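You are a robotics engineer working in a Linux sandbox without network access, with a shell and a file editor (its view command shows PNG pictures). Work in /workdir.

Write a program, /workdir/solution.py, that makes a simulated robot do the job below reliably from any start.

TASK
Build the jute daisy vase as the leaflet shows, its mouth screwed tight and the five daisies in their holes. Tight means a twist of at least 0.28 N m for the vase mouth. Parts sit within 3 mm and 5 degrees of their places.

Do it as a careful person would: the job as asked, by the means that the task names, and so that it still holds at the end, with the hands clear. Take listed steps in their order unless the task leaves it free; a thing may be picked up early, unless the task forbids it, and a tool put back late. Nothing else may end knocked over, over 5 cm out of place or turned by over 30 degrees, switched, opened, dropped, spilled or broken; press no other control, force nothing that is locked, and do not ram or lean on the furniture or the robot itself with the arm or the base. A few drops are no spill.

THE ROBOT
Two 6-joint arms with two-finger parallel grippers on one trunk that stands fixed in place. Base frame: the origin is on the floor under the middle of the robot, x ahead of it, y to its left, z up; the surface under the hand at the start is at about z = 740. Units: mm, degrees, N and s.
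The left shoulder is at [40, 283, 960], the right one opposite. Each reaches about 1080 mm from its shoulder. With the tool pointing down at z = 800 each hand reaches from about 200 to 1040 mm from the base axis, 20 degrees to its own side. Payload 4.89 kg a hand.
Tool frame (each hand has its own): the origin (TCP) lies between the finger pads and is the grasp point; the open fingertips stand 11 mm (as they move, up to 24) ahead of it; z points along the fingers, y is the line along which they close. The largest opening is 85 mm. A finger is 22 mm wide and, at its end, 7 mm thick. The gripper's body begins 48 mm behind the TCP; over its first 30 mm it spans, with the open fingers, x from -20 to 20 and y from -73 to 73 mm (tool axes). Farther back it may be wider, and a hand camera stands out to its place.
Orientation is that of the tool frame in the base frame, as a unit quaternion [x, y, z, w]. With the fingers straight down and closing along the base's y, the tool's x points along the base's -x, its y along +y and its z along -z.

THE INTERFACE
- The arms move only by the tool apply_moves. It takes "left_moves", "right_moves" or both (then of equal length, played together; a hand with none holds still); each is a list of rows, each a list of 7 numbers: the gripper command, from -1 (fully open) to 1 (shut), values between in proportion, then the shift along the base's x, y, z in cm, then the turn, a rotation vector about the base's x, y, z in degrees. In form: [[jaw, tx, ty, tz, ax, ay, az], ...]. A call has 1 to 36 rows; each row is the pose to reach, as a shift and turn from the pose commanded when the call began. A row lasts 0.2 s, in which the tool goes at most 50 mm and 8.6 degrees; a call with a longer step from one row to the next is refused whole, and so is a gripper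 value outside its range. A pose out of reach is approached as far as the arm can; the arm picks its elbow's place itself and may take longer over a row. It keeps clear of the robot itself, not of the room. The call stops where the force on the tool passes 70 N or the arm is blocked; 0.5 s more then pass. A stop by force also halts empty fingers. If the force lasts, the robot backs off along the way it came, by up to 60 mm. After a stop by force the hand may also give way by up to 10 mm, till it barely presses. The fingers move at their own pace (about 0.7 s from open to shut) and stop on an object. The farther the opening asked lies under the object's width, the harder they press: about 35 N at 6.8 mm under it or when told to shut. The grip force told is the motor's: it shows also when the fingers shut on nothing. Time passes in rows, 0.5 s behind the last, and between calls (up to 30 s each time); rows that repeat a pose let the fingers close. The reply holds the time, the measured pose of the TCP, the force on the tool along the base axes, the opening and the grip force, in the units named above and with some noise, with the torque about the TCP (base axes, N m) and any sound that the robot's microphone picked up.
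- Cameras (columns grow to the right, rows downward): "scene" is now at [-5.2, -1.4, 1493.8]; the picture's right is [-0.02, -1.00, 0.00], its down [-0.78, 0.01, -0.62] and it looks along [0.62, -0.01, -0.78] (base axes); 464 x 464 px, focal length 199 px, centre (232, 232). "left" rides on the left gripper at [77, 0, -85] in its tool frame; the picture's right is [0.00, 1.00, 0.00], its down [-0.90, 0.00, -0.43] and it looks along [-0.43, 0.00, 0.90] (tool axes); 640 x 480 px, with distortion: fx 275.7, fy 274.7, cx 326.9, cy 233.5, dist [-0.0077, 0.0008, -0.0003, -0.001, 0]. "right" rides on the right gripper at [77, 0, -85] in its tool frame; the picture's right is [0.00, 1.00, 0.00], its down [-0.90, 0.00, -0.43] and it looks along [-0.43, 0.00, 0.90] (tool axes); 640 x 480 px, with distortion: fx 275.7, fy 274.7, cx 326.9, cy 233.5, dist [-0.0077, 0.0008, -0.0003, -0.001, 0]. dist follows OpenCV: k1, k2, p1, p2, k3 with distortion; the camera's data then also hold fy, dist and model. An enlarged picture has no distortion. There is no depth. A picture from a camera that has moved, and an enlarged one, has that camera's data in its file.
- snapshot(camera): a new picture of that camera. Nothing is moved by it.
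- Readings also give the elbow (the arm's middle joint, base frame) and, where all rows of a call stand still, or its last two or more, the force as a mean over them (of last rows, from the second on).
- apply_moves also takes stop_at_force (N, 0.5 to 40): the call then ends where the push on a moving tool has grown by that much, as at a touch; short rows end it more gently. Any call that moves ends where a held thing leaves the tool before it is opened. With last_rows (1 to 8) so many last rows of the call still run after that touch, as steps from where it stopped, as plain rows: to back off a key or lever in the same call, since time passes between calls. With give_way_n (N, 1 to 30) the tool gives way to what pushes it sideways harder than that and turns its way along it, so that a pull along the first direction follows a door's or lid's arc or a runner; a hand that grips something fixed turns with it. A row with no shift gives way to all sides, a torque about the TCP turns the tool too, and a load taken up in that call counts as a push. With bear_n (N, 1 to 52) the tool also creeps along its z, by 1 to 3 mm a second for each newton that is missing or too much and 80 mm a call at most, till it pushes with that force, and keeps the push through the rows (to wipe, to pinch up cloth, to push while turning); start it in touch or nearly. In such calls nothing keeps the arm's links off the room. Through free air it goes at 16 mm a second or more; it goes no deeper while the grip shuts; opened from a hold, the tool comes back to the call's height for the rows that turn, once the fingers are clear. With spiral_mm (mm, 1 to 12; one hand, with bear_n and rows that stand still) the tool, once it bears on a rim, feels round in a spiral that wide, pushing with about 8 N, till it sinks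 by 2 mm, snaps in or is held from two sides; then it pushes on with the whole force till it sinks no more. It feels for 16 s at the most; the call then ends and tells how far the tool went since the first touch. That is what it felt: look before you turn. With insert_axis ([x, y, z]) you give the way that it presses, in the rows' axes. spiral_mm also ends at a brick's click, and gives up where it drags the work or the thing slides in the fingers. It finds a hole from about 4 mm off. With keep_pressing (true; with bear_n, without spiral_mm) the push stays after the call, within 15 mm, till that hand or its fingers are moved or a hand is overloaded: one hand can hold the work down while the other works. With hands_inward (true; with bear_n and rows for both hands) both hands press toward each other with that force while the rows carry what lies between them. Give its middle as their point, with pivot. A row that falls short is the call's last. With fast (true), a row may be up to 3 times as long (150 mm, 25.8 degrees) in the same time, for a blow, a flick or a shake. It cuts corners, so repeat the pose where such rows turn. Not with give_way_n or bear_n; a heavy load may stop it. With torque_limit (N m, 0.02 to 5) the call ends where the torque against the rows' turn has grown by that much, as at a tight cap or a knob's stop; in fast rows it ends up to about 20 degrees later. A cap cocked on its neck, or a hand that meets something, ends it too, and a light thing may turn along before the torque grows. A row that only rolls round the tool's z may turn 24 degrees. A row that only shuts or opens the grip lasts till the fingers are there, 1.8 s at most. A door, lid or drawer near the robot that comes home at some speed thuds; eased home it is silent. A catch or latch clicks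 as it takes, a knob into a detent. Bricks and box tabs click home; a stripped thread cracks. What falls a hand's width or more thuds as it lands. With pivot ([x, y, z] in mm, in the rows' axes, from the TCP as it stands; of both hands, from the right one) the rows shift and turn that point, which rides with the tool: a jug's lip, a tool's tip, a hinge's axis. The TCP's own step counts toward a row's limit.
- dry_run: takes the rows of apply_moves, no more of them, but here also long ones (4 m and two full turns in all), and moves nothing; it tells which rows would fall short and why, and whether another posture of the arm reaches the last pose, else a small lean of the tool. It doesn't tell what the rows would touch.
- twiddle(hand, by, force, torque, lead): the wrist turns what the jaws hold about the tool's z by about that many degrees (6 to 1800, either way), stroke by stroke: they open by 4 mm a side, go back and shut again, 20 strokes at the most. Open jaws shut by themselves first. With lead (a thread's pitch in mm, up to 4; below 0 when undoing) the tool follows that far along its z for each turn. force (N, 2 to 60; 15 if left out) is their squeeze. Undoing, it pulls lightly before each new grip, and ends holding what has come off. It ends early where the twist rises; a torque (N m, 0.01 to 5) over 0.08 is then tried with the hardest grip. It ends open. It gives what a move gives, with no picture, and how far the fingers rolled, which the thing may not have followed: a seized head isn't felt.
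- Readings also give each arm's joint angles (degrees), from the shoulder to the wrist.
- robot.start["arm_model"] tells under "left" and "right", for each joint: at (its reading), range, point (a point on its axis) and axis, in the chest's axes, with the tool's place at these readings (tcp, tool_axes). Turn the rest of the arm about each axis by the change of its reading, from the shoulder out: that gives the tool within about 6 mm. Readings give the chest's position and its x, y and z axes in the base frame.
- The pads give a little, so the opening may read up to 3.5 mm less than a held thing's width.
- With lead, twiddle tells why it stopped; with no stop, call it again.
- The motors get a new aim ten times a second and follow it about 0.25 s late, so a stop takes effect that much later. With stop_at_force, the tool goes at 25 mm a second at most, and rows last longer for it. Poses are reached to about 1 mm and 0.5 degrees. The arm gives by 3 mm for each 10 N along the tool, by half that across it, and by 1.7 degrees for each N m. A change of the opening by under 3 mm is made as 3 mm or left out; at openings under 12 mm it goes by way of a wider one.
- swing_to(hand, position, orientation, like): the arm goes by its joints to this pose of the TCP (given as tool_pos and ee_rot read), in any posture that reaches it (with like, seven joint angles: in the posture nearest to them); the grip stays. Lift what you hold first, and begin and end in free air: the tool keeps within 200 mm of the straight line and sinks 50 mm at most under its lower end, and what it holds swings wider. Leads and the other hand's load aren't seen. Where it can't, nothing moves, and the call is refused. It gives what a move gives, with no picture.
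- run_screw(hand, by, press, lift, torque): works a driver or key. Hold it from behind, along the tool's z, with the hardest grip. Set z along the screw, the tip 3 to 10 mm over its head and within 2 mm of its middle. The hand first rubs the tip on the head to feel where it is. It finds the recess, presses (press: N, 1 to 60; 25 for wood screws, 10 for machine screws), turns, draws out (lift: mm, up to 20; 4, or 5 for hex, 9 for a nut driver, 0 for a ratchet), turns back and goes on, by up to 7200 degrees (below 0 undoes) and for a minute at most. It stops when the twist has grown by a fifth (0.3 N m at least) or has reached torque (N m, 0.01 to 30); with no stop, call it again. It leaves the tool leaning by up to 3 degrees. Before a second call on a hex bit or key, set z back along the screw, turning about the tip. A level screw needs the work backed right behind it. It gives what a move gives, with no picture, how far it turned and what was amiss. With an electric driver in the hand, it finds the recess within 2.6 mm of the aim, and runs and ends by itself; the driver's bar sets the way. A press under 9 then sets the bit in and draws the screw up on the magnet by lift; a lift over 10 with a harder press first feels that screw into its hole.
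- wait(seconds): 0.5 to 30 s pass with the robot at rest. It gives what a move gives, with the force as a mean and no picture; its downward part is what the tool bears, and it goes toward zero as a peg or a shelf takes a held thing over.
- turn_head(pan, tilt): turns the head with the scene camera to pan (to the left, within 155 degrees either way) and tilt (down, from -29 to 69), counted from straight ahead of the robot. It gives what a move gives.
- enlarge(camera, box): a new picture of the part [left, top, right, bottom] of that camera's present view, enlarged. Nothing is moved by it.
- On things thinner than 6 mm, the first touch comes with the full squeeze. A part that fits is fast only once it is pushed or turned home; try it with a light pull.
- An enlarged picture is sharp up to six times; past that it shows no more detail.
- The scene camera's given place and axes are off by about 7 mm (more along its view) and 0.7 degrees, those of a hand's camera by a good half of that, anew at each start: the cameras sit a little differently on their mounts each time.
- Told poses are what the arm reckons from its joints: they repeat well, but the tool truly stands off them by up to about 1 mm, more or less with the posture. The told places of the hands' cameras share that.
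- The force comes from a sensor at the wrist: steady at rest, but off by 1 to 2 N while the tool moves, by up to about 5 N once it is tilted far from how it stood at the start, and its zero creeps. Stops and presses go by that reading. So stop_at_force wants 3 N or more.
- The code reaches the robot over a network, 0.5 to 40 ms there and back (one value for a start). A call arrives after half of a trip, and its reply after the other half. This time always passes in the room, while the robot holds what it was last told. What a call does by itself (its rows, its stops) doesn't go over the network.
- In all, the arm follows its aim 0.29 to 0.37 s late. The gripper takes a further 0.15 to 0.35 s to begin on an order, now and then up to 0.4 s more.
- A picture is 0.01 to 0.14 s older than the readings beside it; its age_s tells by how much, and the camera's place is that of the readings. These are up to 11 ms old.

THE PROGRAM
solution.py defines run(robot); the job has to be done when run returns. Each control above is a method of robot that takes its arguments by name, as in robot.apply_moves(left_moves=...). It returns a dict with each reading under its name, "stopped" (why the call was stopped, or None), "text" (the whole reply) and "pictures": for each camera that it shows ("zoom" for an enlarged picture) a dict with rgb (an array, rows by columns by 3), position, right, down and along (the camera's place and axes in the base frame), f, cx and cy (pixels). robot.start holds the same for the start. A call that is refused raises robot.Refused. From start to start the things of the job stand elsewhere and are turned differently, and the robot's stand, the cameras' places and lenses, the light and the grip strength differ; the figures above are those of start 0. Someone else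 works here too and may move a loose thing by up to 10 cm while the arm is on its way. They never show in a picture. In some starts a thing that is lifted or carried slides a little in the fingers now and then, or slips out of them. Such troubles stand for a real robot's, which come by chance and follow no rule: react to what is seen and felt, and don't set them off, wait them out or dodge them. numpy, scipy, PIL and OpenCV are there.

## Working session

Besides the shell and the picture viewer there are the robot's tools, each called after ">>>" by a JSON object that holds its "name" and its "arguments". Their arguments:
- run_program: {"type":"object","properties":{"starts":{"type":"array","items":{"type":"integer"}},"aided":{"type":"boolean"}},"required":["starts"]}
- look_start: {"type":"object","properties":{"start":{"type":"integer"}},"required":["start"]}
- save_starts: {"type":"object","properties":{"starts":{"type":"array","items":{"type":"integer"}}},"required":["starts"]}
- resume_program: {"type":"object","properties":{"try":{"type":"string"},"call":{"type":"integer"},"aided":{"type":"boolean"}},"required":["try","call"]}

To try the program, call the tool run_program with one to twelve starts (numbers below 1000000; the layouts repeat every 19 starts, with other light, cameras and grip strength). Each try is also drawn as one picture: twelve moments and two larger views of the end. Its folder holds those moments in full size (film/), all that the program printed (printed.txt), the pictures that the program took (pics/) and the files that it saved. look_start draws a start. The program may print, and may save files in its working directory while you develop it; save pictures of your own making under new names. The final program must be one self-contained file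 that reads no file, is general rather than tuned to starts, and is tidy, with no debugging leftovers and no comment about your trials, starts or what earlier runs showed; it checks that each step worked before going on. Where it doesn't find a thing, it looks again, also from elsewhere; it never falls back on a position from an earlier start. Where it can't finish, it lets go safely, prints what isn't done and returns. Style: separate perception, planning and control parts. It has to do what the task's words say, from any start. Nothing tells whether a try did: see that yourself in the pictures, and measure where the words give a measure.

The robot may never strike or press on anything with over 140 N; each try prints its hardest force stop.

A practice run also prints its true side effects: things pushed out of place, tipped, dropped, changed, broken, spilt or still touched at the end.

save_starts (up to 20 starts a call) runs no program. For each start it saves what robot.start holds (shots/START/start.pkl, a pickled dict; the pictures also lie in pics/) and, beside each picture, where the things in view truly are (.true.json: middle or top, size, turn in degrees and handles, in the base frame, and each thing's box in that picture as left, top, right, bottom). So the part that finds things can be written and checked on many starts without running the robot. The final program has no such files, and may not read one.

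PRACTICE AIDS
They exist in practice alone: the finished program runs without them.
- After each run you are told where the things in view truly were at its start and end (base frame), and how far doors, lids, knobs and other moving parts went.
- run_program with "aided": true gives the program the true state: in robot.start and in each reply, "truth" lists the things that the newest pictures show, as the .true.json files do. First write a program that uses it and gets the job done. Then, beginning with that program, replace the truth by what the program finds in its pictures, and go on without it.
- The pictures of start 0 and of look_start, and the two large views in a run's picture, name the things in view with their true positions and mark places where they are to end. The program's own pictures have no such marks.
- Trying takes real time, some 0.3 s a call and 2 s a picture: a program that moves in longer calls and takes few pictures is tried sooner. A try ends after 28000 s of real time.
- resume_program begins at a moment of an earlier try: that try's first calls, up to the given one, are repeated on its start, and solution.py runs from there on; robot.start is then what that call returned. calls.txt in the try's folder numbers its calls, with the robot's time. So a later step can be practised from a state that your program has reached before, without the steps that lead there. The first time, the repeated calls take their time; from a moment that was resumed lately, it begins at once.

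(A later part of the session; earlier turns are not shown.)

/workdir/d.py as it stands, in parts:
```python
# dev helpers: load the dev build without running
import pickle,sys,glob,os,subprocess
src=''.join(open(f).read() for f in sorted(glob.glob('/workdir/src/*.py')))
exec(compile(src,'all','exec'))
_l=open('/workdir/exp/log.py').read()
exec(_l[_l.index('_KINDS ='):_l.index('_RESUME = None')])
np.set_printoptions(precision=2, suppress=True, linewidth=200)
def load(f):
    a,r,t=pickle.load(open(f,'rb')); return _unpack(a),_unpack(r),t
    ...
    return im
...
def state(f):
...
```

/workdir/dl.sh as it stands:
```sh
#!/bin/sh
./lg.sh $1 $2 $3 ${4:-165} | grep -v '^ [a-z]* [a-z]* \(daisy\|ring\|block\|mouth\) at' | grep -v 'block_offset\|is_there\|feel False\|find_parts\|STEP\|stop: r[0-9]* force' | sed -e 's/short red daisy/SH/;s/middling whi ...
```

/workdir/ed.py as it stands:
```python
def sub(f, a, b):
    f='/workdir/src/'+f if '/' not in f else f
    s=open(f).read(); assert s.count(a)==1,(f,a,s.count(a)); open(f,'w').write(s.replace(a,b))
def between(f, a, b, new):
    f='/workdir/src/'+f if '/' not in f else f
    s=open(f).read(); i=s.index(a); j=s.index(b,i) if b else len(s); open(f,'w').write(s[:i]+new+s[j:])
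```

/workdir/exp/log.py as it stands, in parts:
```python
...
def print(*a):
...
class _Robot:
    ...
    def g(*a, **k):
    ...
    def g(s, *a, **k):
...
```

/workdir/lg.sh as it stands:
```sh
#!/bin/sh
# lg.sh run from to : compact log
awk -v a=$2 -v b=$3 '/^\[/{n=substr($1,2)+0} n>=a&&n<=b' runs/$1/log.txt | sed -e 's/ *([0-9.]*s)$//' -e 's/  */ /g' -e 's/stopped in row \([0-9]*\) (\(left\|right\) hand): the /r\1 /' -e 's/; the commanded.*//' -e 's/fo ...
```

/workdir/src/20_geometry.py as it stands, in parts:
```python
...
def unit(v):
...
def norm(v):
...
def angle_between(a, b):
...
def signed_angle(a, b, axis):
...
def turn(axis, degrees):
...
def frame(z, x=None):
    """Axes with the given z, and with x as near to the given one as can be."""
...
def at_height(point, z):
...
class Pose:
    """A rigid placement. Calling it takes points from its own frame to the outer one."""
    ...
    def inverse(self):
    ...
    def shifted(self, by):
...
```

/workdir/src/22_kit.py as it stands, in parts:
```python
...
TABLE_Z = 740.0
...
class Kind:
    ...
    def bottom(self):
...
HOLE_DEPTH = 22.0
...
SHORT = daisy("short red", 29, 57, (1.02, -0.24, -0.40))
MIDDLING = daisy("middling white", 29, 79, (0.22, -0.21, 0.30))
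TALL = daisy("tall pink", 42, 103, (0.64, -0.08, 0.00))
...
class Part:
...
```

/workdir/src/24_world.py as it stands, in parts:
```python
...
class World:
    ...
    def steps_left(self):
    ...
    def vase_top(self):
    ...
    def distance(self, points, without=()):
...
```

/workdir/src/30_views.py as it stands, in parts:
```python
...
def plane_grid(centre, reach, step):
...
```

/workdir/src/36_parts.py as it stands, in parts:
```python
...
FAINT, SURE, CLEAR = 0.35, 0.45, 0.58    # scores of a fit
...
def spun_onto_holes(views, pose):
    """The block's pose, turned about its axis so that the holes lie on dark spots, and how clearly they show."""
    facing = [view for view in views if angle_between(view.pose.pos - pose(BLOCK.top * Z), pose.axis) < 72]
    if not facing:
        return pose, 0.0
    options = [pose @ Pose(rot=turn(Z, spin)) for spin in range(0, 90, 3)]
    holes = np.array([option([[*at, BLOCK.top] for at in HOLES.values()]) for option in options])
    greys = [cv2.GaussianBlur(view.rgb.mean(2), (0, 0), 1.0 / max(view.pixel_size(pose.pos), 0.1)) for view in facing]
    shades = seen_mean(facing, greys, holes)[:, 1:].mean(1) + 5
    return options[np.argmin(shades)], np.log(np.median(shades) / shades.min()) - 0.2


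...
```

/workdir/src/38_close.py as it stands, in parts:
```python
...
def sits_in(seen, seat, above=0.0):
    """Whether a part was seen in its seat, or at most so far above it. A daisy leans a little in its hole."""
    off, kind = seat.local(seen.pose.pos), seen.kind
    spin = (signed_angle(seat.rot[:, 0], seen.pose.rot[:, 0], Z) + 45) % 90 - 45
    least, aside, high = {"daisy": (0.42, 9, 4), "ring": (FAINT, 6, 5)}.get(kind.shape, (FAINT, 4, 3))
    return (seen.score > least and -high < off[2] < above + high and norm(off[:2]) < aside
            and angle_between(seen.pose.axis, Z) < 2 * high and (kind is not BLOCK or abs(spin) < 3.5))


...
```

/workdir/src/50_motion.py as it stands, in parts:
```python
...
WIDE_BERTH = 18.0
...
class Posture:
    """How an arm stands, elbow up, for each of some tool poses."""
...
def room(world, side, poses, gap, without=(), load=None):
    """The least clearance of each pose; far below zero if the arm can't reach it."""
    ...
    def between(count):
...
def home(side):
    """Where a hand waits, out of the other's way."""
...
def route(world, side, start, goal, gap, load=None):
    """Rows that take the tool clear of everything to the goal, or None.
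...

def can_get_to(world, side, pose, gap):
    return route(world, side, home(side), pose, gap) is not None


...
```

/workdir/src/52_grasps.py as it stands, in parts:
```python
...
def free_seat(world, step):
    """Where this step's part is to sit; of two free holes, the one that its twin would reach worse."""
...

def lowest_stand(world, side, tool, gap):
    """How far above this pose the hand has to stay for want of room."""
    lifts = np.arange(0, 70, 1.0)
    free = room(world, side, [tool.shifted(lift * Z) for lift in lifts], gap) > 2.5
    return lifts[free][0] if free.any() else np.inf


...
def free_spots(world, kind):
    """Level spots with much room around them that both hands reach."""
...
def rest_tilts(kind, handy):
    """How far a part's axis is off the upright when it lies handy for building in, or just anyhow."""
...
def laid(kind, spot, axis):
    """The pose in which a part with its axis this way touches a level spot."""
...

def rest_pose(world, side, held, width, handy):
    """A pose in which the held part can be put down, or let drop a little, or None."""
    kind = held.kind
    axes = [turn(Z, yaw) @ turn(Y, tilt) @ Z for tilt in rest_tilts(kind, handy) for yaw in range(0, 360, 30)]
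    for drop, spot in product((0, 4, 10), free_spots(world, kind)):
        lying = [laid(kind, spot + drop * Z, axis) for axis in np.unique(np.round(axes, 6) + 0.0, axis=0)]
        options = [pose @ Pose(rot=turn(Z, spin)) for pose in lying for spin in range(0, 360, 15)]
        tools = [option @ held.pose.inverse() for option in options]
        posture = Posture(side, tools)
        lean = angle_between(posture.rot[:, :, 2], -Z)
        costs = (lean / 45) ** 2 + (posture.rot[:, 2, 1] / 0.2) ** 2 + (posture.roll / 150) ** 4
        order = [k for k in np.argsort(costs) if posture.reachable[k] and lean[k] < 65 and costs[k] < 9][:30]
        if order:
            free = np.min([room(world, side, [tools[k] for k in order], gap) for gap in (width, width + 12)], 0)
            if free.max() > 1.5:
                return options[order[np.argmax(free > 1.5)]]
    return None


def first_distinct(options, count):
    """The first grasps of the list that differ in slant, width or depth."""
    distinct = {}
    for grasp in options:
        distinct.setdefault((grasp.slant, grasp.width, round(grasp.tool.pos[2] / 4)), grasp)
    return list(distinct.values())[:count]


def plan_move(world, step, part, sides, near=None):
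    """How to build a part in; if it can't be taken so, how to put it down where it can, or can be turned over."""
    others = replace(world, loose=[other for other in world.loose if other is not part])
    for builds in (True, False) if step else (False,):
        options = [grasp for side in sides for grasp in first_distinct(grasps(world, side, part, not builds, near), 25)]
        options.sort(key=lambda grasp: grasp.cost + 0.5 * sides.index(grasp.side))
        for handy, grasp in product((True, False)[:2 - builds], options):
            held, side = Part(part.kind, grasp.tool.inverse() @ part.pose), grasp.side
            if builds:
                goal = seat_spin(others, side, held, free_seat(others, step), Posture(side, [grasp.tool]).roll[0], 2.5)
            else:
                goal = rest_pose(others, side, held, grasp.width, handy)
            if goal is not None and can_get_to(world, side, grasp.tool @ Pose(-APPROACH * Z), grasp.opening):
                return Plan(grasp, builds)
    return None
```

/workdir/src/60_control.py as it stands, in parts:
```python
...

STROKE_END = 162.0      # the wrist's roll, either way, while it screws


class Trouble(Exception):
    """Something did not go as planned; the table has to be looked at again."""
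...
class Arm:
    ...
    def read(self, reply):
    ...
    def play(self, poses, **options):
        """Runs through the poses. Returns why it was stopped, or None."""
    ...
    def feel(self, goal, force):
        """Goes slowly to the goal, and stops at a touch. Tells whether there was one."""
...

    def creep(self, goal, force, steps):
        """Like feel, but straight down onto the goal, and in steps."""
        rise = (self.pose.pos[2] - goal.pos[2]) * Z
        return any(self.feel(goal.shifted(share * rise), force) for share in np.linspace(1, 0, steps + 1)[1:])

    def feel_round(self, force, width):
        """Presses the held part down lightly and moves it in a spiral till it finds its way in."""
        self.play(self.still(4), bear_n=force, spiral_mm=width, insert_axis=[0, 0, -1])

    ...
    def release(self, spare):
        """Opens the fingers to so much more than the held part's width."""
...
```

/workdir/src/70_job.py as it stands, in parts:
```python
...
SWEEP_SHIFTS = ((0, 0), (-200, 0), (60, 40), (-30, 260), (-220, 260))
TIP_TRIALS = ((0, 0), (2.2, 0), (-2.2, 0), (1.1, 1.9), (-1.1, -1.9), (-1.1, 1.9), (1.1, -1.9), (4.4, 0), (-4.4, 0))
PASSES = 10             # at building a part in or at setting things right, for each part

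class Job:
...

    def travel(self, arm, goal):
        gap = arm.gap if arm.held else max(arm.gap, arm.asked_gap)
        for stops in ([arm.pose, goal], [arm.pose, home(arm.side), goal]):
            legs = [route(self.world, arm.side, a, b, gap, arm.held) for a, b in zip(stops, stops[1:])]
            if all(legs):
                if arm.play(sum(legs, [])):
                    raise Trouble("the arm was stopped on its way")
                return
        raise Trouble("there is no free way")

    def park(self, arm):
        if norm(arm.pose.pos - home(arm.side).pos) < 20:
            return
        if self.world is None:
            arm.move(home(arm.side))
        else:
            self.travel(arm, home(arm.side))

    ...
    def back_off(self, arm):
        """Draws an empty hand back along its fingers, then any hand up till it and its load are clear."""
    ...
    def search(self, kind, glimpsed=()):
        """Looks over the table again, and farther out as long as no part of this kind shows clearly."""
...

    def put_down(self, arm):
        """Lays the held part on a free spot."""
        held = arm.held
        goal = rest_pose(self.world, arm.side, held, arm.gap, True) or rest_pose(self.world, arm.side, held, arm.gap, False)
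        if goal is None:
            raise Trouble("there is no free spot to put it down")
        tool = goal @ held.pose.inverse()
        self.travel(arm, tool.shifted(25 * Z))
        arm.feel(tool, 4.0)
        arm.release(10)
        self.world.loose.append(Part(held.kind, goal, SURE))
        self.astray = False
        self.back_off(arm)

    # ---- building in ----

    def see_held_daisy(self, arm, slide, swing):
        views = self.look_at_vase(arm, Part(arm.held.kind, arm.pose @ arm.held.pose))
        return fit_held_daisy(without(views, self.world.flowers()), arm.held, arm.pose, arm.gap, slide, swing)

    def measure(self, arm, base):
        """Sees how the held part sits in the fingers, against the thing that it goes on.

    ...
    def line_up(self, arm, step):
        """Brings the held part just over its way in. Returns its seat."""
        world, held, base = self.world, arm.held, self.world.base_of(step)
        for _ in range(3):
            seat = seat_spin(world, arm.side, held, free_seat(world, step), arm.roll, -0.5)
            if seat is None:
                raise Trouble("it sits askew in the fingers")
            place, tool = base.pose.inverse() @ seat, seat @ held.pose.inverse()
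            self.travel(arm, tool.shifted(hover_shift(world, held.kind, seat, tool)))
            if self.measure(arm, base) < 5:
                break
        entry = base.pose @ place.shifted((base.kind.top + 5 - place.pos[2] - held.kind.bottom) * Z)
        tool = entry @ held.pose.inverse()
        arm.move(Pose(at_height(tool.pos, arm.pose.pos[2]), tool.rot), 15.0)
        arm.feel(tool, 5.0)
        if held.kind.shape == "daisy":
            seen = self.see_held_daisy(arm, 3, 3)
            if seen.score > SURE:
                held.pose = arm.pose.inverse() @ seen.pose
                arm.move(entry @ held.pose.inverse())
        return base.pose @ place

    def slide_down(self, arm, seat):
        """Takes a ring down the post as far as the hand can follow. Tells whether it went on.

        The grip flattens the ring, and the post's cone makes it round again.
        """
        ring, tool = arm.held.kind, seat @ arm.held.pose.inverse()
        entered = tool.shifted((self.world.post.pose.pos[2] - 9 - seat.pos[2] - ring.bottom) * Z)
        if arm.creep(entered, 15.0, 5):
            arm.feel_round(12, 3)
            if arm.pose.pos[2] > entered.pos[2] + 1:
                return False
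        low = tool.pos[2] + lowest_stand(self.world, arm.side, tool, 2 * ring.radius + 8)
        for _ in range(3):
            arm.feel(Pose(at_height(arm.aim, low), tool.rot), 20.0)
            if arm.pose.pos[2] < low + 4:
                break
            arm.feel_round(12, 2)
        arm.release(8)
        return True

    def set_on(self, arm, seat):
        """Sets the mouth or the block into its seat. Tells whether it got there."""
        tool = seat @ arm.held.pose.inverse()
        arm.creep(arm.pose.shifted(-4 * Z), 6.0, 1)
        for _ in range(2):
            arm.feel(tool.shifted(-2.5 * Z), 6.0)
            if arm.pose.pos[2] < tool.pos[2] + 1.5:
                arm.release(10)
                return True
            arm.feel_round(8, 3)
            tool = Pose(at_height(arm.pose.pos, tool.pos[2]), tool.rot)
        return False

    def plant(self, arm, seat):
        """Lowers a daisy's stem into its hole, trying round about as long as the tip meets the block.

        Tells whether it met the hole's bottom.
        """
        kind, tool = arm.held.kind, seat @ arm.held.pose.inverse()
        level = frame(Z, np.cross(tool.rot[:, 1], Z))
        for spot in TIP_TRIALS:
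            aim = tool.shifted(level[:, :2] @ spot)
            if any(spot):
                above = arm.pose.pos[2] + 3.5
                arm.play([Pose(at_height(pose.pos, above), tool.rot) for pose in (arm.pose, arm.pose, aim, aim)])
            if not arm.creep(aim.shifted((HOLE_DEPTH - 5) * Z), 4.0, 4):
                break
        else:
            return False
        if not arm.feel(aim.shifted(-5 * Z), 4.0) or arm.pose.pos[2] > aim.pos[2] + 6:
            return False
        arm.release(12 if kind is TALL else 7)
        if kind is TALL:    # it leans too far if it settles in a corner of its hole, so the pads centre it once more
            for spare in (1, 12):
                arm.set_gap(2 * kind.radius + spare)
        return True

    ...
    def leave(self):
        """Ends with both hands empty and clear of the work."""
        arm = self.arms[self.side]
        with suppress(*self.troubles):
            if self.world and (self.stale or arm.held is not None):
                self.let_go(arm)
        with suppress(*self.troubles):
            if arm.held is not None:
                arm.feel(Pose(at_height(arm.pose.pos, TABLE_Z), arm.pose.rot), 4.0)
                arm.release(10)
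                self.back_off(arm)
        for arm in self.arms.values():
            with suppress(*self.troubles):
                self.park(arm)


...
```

```bash
cd /workdir && export OMP_NUM_THREADS=1 && cat > t.py <<'E'
from d import *
import re
for run in sorted(glob.glob('/workdir/runs/036_start*')+glob.glob('/workdir/runs/030_start1*')):
    fs=sorted(glob.glob(run+'/d*fit_held_daisy*.pkl'),key=lambda f:int(re.search(r'(\d+)\.pkl',f).group(1)))
    L=open(run+'/log.txt').read().split('\n')
    for f in fs:
        a,r,t=load(f)
        if a[4]!=3: continue
        n=int(re.search(r'/d(\d+)',f).group(1))
        cnt=0
        for l in L:
            m=re.match(r'\[(\d+)',l)
            if m and int(m.group(1))>n:
                if 'feel True' in l: cnt+=1
                if 'fit_' in l or 'PRINT' in l: break
        held,tool=a[1],a[2]; k=held.kind
        d=r.pose(k.bottom*Z)-(tool@held.pose)(k.bottom*Z)
        level=frame(Z,np.cross(tool.rot[:,1],Z))
        d=(d@level)[:2]
        spot=np.array(TIP_TRIALS[min(max(cnt-1,0),8)])
        # true tip (rel. measure 2) ~ -spot ; rel. measure 1: d-spot
        if k is TALL or cnt>1 or norm(d)>1.5: print(run[-11:],k.name[:5],n,'trials',cnt,'m2-m1',d,'true-m2',-spot,'true-m1',d-spot,'score %.2f'%r.score)
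E
python3 t.py; ./dl.sh 036_start21 355 420 200 | tail -22
```

```text
030_start11 middl 382 trials 2 m2-m1 [-0.66  1.07] true-m2 [-2.2 -0. ] true-m1 [-2.86  1.07] score 0.73
030_start11 tall  415 trials 1 m2-m1 [0.26 1.49] true-m2 [0 0] true-m1 [0.26 1.49] score 0.66
030_start13 tall  439 trials 3 m2-m1 [-1.89  0.27] true-m2 [ 2.2 -0. ] true-m1 [0.31 0.27] score 0.72
030_start16 middl 352 trials 1 m2-m1 [-4.33 -0.71] true-m2 [0 0] true-m1 [-4.33 -0.71] score 0.75
030_start16 tall  380 trials 1 m2-m1 [-0.06 -0.09] true-m2 [0 0] true-m1 [-0.06 -0.09] score 0.83
030_start17 middl 405 trials 1 m2-m1 [-1.53  0.21] true-m2 [0 0] true-m1 [-1.53  0.21] score 0.80
030_start17 tall  433 trials 2 m2-m1 [1.5  0.22] true-m2 [-2.2 -0. ] true-m1 [-0.7   0.22] score 0.66
036_start19 middl 383 trials 1 m2-m1 [-1.7   0.28] true-m2 [0 0] true-m1 [-1.7   0.28] score 0.83
036_start19 tall  412 trials 3 m2-m1 [-1.39 -0.74] true-m2 [ 2.2 -0. ] true-m1 [ 0.81 -0.74] score 0.70
036_start20 tall  405 trials 2 m2-m1 [ 2.22 -0.55] true-m2 [-2.2 -0. ] true-m1 [ 0.02 -0.55] score 0.71
036_start21 middl 357 trials 1 m2-m1 [ 1.39 -1.35] true-m2 [0 0] true-m1 [ 1.39 -1.35] score 0.79
036_start21 tall  386 trials 9 m2-m1 [-1.58  0.95] true-m2 [ 4.4 -0. ] true-m1 [2.82 0.95] score 0.75
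036_start22 tall  406 trials 8 m2-m1 [ 3.14 -0.1 ] true-m2 [-4.4 -0. ] true-m1 [-1.26 -0.1 ] score 0.66
036_start23 short 242 trials 2 m2-m1 [-0.13  0.14] true-m2 [-2.2 -0. ] true-m1 [-2.33  0.14] score 0.80
036_start23 tall  394 trials 9 m2-m1 [ 5.68 -0.04] true-m2 [ 4.4 -0. ] true-m1 [10.08 -0.04] score 0.68
036_start23 tall  446 trials 8 m2-m1 [ 5.   -1.26] true-m2 [-4.4 -0. ] true-m1 [ 0.6  -1.26] score 0.68
036_start24 middl 469 trials 1 m2-m1 [-1.84 -0.41] true-m2 [0 0] true-m1 [-1.84 -0.41] score 0.85
036_start24 tall  551 trials 2 m2-m1 [0.91 0.24] true-m2 [-2.2 -0. ] true-m1 [-1.29  0.24] score 0.77
036_start25 tall  358 trials 8 m2-m1 [ 2.72 -0.15] true-m2 [-4.4 -0. ] true-m1 [-1.68 -0.15] score 0.69
036_start26 tall  377 trials 1 m2-m1 [0.66 0.  ] true-m2 [0 0] true-m1 [0.66 0.  ] score 0.67
036_start33 tall  369 trials 3 m2-m1 [-1.44 -0.72] true-m2 [ 2.2 -0. ] true-m1 [ 0.76 -0.72] score 0.66
036_start34 middl 390 trials 2 m2-m1 [0.04 1.44] true-m2 [-2.2 -0. ] true-m1 [-2.16  1.44] score 0.71
036_start34 tall  422 trials 2 m2-m1 [2.63 0.74] true-m2 [-2.2 -0. ] true-m1 [0.43 0.74] score 0.68
036_start37 tall  424 trials 1 m2-m1 [ 2.14 -0.3 ] true-m2 [0 0] true-m1 [ 2.14 -0.3 ] score 0.73
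[357 600] fhd MI at [776.38 35.27 982.15] tilt 0.6 score 0.79 err [0.53 -0.43 0.15] tt 1 slid [-0.97 -1.39 0.91] turned [-0. -0.27 0.03]
[363 607] feel True left [0.14 -0.09 5.35] F [2. 0.6 2.9] gap 22.8 sq 6.9
[367 610] fit_planted MI at [777.12 32.23 954.64] tilt 3.5 score 0.52 err [0.9 -0.01 0.7] tt 4 off [2.02 -3.01 0.14]
[367 610] pm TA side -1 builds False slant 90 lean 14 w 4.6 cost 2.7
[371 617] refit TA at [946.55 -89.26 760.38] tilt 78.8 score 0.69 err [-0.12 -0.55 -0.77] tt 79 moved 0.7
[371 617] pm TA side -1 builds True slant 80 lean 29 w 42.0 cost 11.9
[377 626] grip True gap 33.2 of 42.0 squeeze 7.7
[382 635] fhd TA at [772.74 49.97 1064.06] tilt 0.8 score 0.77 err [-1.46 -4.37 -1.94] tt 1 slid [3.16 0.62 -4.5] turned [-0.01 -0.87 0.03]
[384 639] feel True left [0.26 -0.15 25.17] F [1.8 -0.5 1.3] gap 33.2 sq 7.4
[386 639] fhd TA at [775.56 55.99 1032.25] tilt 1.8 score 0.75 err [-0.96 -3.37 -0.73] tt 1 slid [-1.84 0.25 1.36] turned [-0.08 1.89 0.39]
[391 645] feel True left [-0.32 -0.14 3.37] F [1.7 0.2 2.4] gap 33.2 sq 7.1
[395 649] feel True left [0.23 0.15 2.15] F [2.1 0.5 2.2] gap 33.2 sq 7.5
[399 654] feel True left [-0.07 -0.14 1.65] F [2. 0.2 2.5] gap 33.2 sq 7.8
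[403 658] feel True left [-0.13 0.14 1.75] F [1.9 0.2 2.2] gap 33.2 sq 7.8
[407 662] feel True left [-0.31 -0.53 1.92] F [1.6 0.4 3.] gap 33.2 sq 8.0
[411 667] feel True left [0.02 0.14 1.77] F [1.2 0.4 2.5] gap 33.2 sq 7.8
[415 672] feel True left [0.14 0.37 1.75] F [1.1 -0.1 2.4] gap 33.2 sq 7.3
[419 676] feel True left [0.07 0.05 1.72] F [1.7 -0.2 2.7] gap 33.2 sq 7.4
```

```bash
cd /workdir && grep -h "fit_built \(stem\|vase\)" runs/03[06]_start*/log.txt | sed -e 's/.*fit_built \(....\).*tilt \([0-9.]*\) score \([0-9.]*\).*off /\1 \2 \3 /' -e 's/ *(.*//' | sort | awk '{printf "%s; ", $0} END {print ""}' | sed 's/  */ /g'; cat build.sh
```

```text
stem 0.0 0.80 [-0.07 -0.14 -1.02]; stem 0.1 0.49 [-0.14 0.18 -0.84]; stem 0.1 0.58 [ 0.4 -0.2 -0.58]; stem 0.1 0.91 [-0.63 -0.16 -0.38]; stem 0.2 0.70 [ 0.43 0.32 -1.32]; stem 0.2 0.76 [-0.13 0.39 -3.3 ]; stem 0.2 0.98 [ 1.06 -0.62 -0.98]; stem 0.3 0.61 [ 0.23 -0.46 -0.82]; stem 0.3 0.71 [-0.56 -0.39 -1.1 ]; stem 0.3 0.73 [-1. -0.13 -3.54]; stem 0.3 0.79 [-0.08 -0.15 -0.04]; stem 0.3 0.97 [-0.17 -0.69 -1. ]; stem 0.3 0.98 [-0.07 0.26 -1.43]; stem 0.6 0.96 [ 0.62 -0. -1.89]; stem 0.7 0.08 [-0.74 -0.42 1.8 ]; stem 0.8 0.73 [-0.54 0.19 -0.61]; stem 0.8 0.91 [-0.09 0.18 -0.37]; stem 0.9 0.98 [-0.53 -0.11 0.8 ]; stem 1.2 0.88 [-0.11 0.44 -0.54]; stem 4.2 0.13 [-0.52 -0.78 -0.86]; vase 0.1 0.78 [-0.26 -0.14 -0.9 ]; vase 0.2 0.66 [ 0.65 0.43 -0.55]; vase 0.2 0.71 [ 0.29 -0.15 -0.71]; vase 0.4 0.72 [-0.13 -0.38 0.28]; vase 0.5 0.65 [ 0.42 -0.43 -0.69]; vase 0.5 0.67 [ 0.41 -0.05 -1.58]; vase 0.6 0.71 [ 0.63 -0.21 -1.47]; vase 0.6 0.71 [ 1.06 -0.45 -0.29]; vase 0.7 0.79 [ 0.41 0.41 -1.04]; vase 0.7 0.81 [ 0.33 -0.03 -0.86]; vase 0.9 0.66 [ 0.29 -0.61 -0.67]; vase 1.0 0.66 [ 0.11 -0.29 -1.08]; vase 1.1 0.73 [-0.11 0.14 -0.59]; vase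 1.2 0.69 [-0.18 -0.29 -0.81]; vase 1.4 0.70 [-0.36 -0.15 1.66]; vase 1.4 0.76 [-0.11 0.93 0.83]; vase 1.7 0.73 [0.16 0.36 0.15]; vase 1.9 0.78 [-0.12 -0.07 -0.79]; 
#!/bin/sh
cd /workdir && cat src/*.py "$@" > solution.py && python3 -c "import ast;ast.parse(open('solution.py').read())" && wc -l solution.py
```

```bash
cd /workdir && export OMP_NUM_THREADS=1 && cat > e.py <<'E'
from ed import *
sub('36_parts.py','for spin in range(0, 90, 3)]','for spin in range(-45, 45, 3)]')
sub('38_close.py','''    spin = (signed_angle(seat.rot[:, 0], seen.pose.rot[:, 0], Z) + 45) % 90 - 45
''','''    spin = signed_angle(seat.rot[:, 0], seen.pose.rot[:, 0], Z)
''')
sub('38_close.py','-high < off[2] < above + high','-6 < off[2] < above + high')
sub('50_motion.py','''def can_get_to(world''','''def roomier_poses(world, side, pose, gap, load):
    """A few poses with more room, to which the tool can go straight from a tight spot."""
    least = min(room(world, side, [pose], gap, load=load)[0], WIDE_BERTH) - 1.5
    ends = []
    for way in filter(any, product((-1, 0, 1), repeat=3)):
        line = [pose.shifted(length * unit(way)) for length in range(12, 150, 12)]
        free = room(world, side, line, gap, load=load)
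        free *= np.minimum.accumulate(free) > least
        ends.append((free.max(), line[np.argmax(free)]))
    return [end for free, end in sorted(ends, key=lambda entry: -entry[0])[:3] if free > 0]


def find_way(world, side, start, goal, gap, load):
    """A route to the goal; if need be, one by way of a roomier place or of the hand's home."""
    def stopovers():
        yield []
        for pose in roomier_poses(world, side, start, gap, load):
            yield [pose]
        yield [home(side)]

    for stops in stopovers():
        legs = [route(world, side, a, b, gap, load) for a, b in zip([start, *stops], [*stops, goal])]
        if all(legs):
            return sum(legs, [])
    return None


def can_get_to(world''')
between('52_grasps.py','def rest_pose(','def first_distinct','''def rest_poses(world, side, held, width, handy):
    """Poses in which the held part can be put down or let drop a little, the best first."""
    kind = held.kind
    axes = [turn(Z, yaw) @ turn(Y, tilt) @ Z for tilt in rest_tilts(kind, handy) for yaw in range(0, 360, 30)]
    for drop, spot in product((0, 4, 10), free_spots(world, kind)):
        lying = [laid(kind, spot + drop * Z, axis) for axis in np.unique(np.round(axes, 6) + 0.0, axis=0)]
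        options = [pose @ Pose(rot=turn(Z, spin)) for pose in lying for spin in range(0, 360, 15)]
        tools = [option @ held.pose.inverse() for option in options]
        posture = Posture(side, tools)
        lean = angle_between(posture.rot[:, :, 2], -Z)
        costs = (lean / 45) ** 2 + (posture.rot[:, 2, 1] / 0.2) ** 2 + (posture.roll / 150) ** 4
        order = [k for k in np.argsort(costs) if posture.reachable[k] and lean[k] < 65 and costs[k] < 9][:30]
        if order:
            free = np.min([room(world, side, [tools[k] for k in order], gap) for gap in (width, width + 12)], 0)
            if free.max() > 1.5:
                yield options[order[np.argmax(free > 1.5)]]


''')
sub('52_grasps.py','goal = rest_pose(others, side, held, grasp.width, handy)','goal = next(rest_poses(others, side, held, grasp.width, handy), None)')
sub('52_grasps.py','''def lowest_stand(''','''def widest_pass(world, seat):
    """The shift off a hole at which a stem passes best between the heads that stand over it."""
    shifts = plane_grid(np.zeros(3), (3, 3), 0.5).reshape(-1, 3)
    lines = at_height(seat.pos, world.vase_top()) + shifts[:, None] - np.arange(0, 40, 3)[:, None] * Z
    return shifts[np.argmax(np.minimum(world.distance(lines).min(1), 4.5) - 0.2 * norm(shifts))]


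def lowest_stand(''')
between('60_control.py','    def creep(','    def feel_round','''    def creep(self, goal, force):
        """Like feel, but straight down onto the goal, and in short steps."""
        rise = max(self.pose.pos[2] - goal.pos[2], 0.1)
        heights = np.linspace(rise, 0, int(np.ceil(rise / 3)) + 1)[1:]
        return any(self.feel(goal.shifted(height * Z), force) for height in heights)

    def probe(self, goal):
        """Creeps down onto the goal, and after a touch tries round about it. Returns the pose that it reached."""
        level = frame(Z, np.cross(goal.rot[:, 1], Z))
        for spot in PROBE_SPOTS:
            aim = goal.shifted(level[:, :2] @ spot)
            if any(spot):
                above = self.pose.pos[2] + 3.5
                self.play([Pose(at_height(pose.pos, above), goal.rot) for pose in (self.pose, self.pose, aim, aim)])
            if not self.creep(aim, 4.0):
                return aim
        return None

''')
sub('60_control.py','''while it screws
''','''while it screws
PROBE_SPOTS = ((0, 0), (2.2, 0), (-2.2, 0), (1.1, 1.9), (-1.1, -1.9), (-1.1, 1.9), (1.1, -1.9), (4.4, 0), (-4.4, 0))
''')
between('70_job.py','TIP_TRIALS =','PASSES =','')
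between('70_job.py','    def travel(','    def park','''    def travel(self, arm, goal):
        gap = arm.gap if arm.held else max(arm.gap, arm.asked_gap)
        rows = find_way(self.world, arm.side, arm.pose, goal, gap, arm.held)
        if rows is None:
            raise Trouble("there is no free way")
        if arm.play(rows):
            raise Trouble("the arm was stopped on its way")

''')
between('70_job.py','    def put_down(','    # ---- building in','''    def put_down(self, arm):
        """Lays the held part on a free spot."""
        world, held = self.world, arm.held
        for goal in (goal for handy in (True, False) for goal in rest_poses(world, arm.side, held, arm.gap, handy)):
            tool = goal @ held.pose.inverse()
            if find_way(world, arm.side, arm.pose, tool.shifted(25 * Z), arm.gap, held):
                break
        else:
            raise Trouble("there is no way to a free spot to put it down")
        self.travel(arm, tool.shifted(25 * Z))
        arm.feel(tool, 4.0)
        arm.release(10)
        world.loose.append(Part(held.kind, goal, SURE))
        self.astray = False
        self.back_off(arm)

''')
sub('70_job.py','''        arm.feel(tool, 5.0)
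        if held.kind.shape == "daisy":
            seen''','''        if held.kind is not TALL:   # its way down leads between the other heads, which would hide its stem
            arm.feel(tool, 5.0)
        if held.kind in (SHORT, MIDDLING):
            seen''')
sub('70_job.py','arm.creep(entered, 15.0, 5)','arm.creep(entered, 15.0)')
sub('70_job.py','arm.creep(arm.pose.shifted(-4 * Z), 6.0, 1)','arm.creep(arm.pose.shifted(-4 * Z), 6.0)')
between('70_job.py','    def plant(','        arm.release(12 if','''    def plant(self, arm, seat):
        """Lowers a daisy's stem into its hole. Tells whether it met the hole's bottom."""
        kind, tool = arm.held.kind, seat @ arm.held.pose.inverse()
        if kind is TALL and not arm.probe(tool.shifted(widest_pass(self.world, seat) + (HOLE_DEPTH + 8) * Z)):
            return False
        entered = arm.probe(tool.shifted((HOLE_DEPTH - 5) * Z))
        if not entered or not arm.feel(entered.shifted(-HOLE_DEPTH * Z), 4.0) or arm.pose.pos[2] > tool.pos[2] + 6:
            return False
''')
E
python3 e.py && cat > t.py <<'E'
from d import *
import time
w=state('runs/036_start31/s265.pkl')
a,r,t=load('runs/036_start31/d269_refit48.pkl')
part=[p for p in w.loose if p.kind is SHORT][0]; part.pose=r.pose
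step=w.steps_left()[0]
pl=plan_move(w,step,part,[1,-1]); g=pl.grasp
pl=plan_move(w,step,part,[1],g.tool); g=pl.grasp
held=Part(part.kind,g.tool.inverse()@part.pose); w.loose.remove(part)
goal=next(rest_poses(w,1,held,7.3,True)); tool=goal@held.pose.inverse()
for lift in (30,90,100,110,130):
    t0=time.time(); r=find_way(w,1,g.tool.shifted(lift*Z),tool.shifted(25*Z),7.3,held); print(lift,r and len(r),r and room(w,1,r,7.3,load=held).min(),time.time()-t0)
print([p.pos-g.tool.pos for p in roomier_poses(w,1,g.tool.shifted(90*Z),7.3,held)])
for run in sorted(glob.glob('runs/036_start*')):
    w=state(sorted(glob.glob(run+'/s*.pkl'))[-1])
    if len(w.steps_left())==1:
        seat=free_seat(w,w.steps_left()[0]); s=widest_pass(w,seat)
        f=lambda s: w.distance((at_height(seat.pos,w.vase_top())+s-np.arange(0,40,3)[:,None]*Z)).min()
        print(run,s,'%.1f -> %.1f'%(f(0*s),f(s)))
E
python3 t.py
```

```text
30 32 12.959869454324881 0.6616015434265137
90 33 25.576959803998307 0.984255313873291
100 33 25.576959803998307 0.9910781383514404
110 28 11.581304438969456 0.6265959739685059
130 36 13.47300658185059 0.59808349609375
[array([-83.14, -83.14, 173.14]), array([   0.  , -101.82,  191.82]), array([-144.,    0.,   90.])]
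runs/036_start19 [0.5 0.5 0. ] 3.3 -> 3.8
runs/036_start20 [0.5 0.5 0. ] 1.8 -> 2.4
runs/036_start21 [1. 0. 0.] 2.9 -> 3.9
runs/036_start22 [ 1.5 -1.   0. ] 2.2 -> 3.9
runs/036_start23 [ 1.5 -0.5  0. ] 2.4 -> 3.9
runs/036_start24 [ 1.5 -2.   0. ] 0.6 -> 2.5
runs/036_start25 [-1. -1.  0.] 2.5 -> 3.7
runs/036_start26 [0.5 0.5 0. ] 2.7 -> 3.2
runs/036_start33 [ 0.5 -0.5  0. ] 3.9 -> 4.4
runs/036_start34 [ 1.5 -0.5  0. ] 1.3 -> 2.7
runs/036_start37 [1. 0. 0.] 2.9 -> 3.9
```

```bash
cd /workdir && export OMP_NUM_THREADS=1 && cat > e.py <<'E'
from ed import *
between('70_job.py','    def put_down(','    # ---- building in','''    def set_down(self, arm, tool=None):
        """Lowers the held part to a tool pose, or else onto what lies under it, and lets it go."""
        arm.feel(tool or Pose(at_height(arm.pose.pos, TABLE_Z), arm.pose.rot), 4.0)
        part = Part(arm.held.kind, arm.pose @ arm.held.pose, SURE)
        arm.release(10)
        self.world.loose.append(part)
        self.astray = False
        self.back_off(arm)

    def put_down(self, arm):
        """Lays the held part on a free spot, if there is a way to one."""
        world, held = self.world, arm.held
        for goal in (goal for handy in (True, False) for goal in rest_poses(world, arm.side, held, arm.gap, handy)):
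            tool = goal @ held.pose.inverse()
            if find_way(world, arm.side, arm.pose, tool.shifted(25 * Z), arm.gap, held):
                self.travel(arm, tool.shifted(25 * Z))
                self.set_down(arm, tool)
                return
        self.set_down(arm)
        raise Trouble("there was no way to a free spot")

''')
sub('70_job.py','''                arm.feel(Pose(at_height(arm.pose.pos, TABLE_Z), arm.pose.rot), 4.0)
                arm.release(10)
                self.back_off(arm)
        for arm''','''                self.set_down(arm)
        for arm''')
sub('70_job.py','PASSES = 10 ','PASSES = 16 ')
E
python3 e.py && ./build.sh exp/log.py; cat lst.py | head -20
```

```text
2346 solution.py
import json,pickle,sys
for s in range(19):
    th={}
    for c in ('scene','left','right'):
        for t in json.load(open(f'shots/{s}/pics/000_{c}.true.json'))['things']:
            th[(t['name'],tuple(t['centre']))]=t
    d=pickle.load(open(f'shots/{s}/start.pkl','rb'))
    print('=== start',s,d['left_tool_pos'],d['right_tool_pos'],d['chest position'],d['head pan, tilt'])
    for k,t in th.items():
        if 'size' in t: print('  ',t['name'][:22].ljust(22),[int(v) for v in t['centre']],[int(v) for v in t['size']],t['yaw'],t['tilt'])
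        else: print('  ',t['name'],t['centre'])
```

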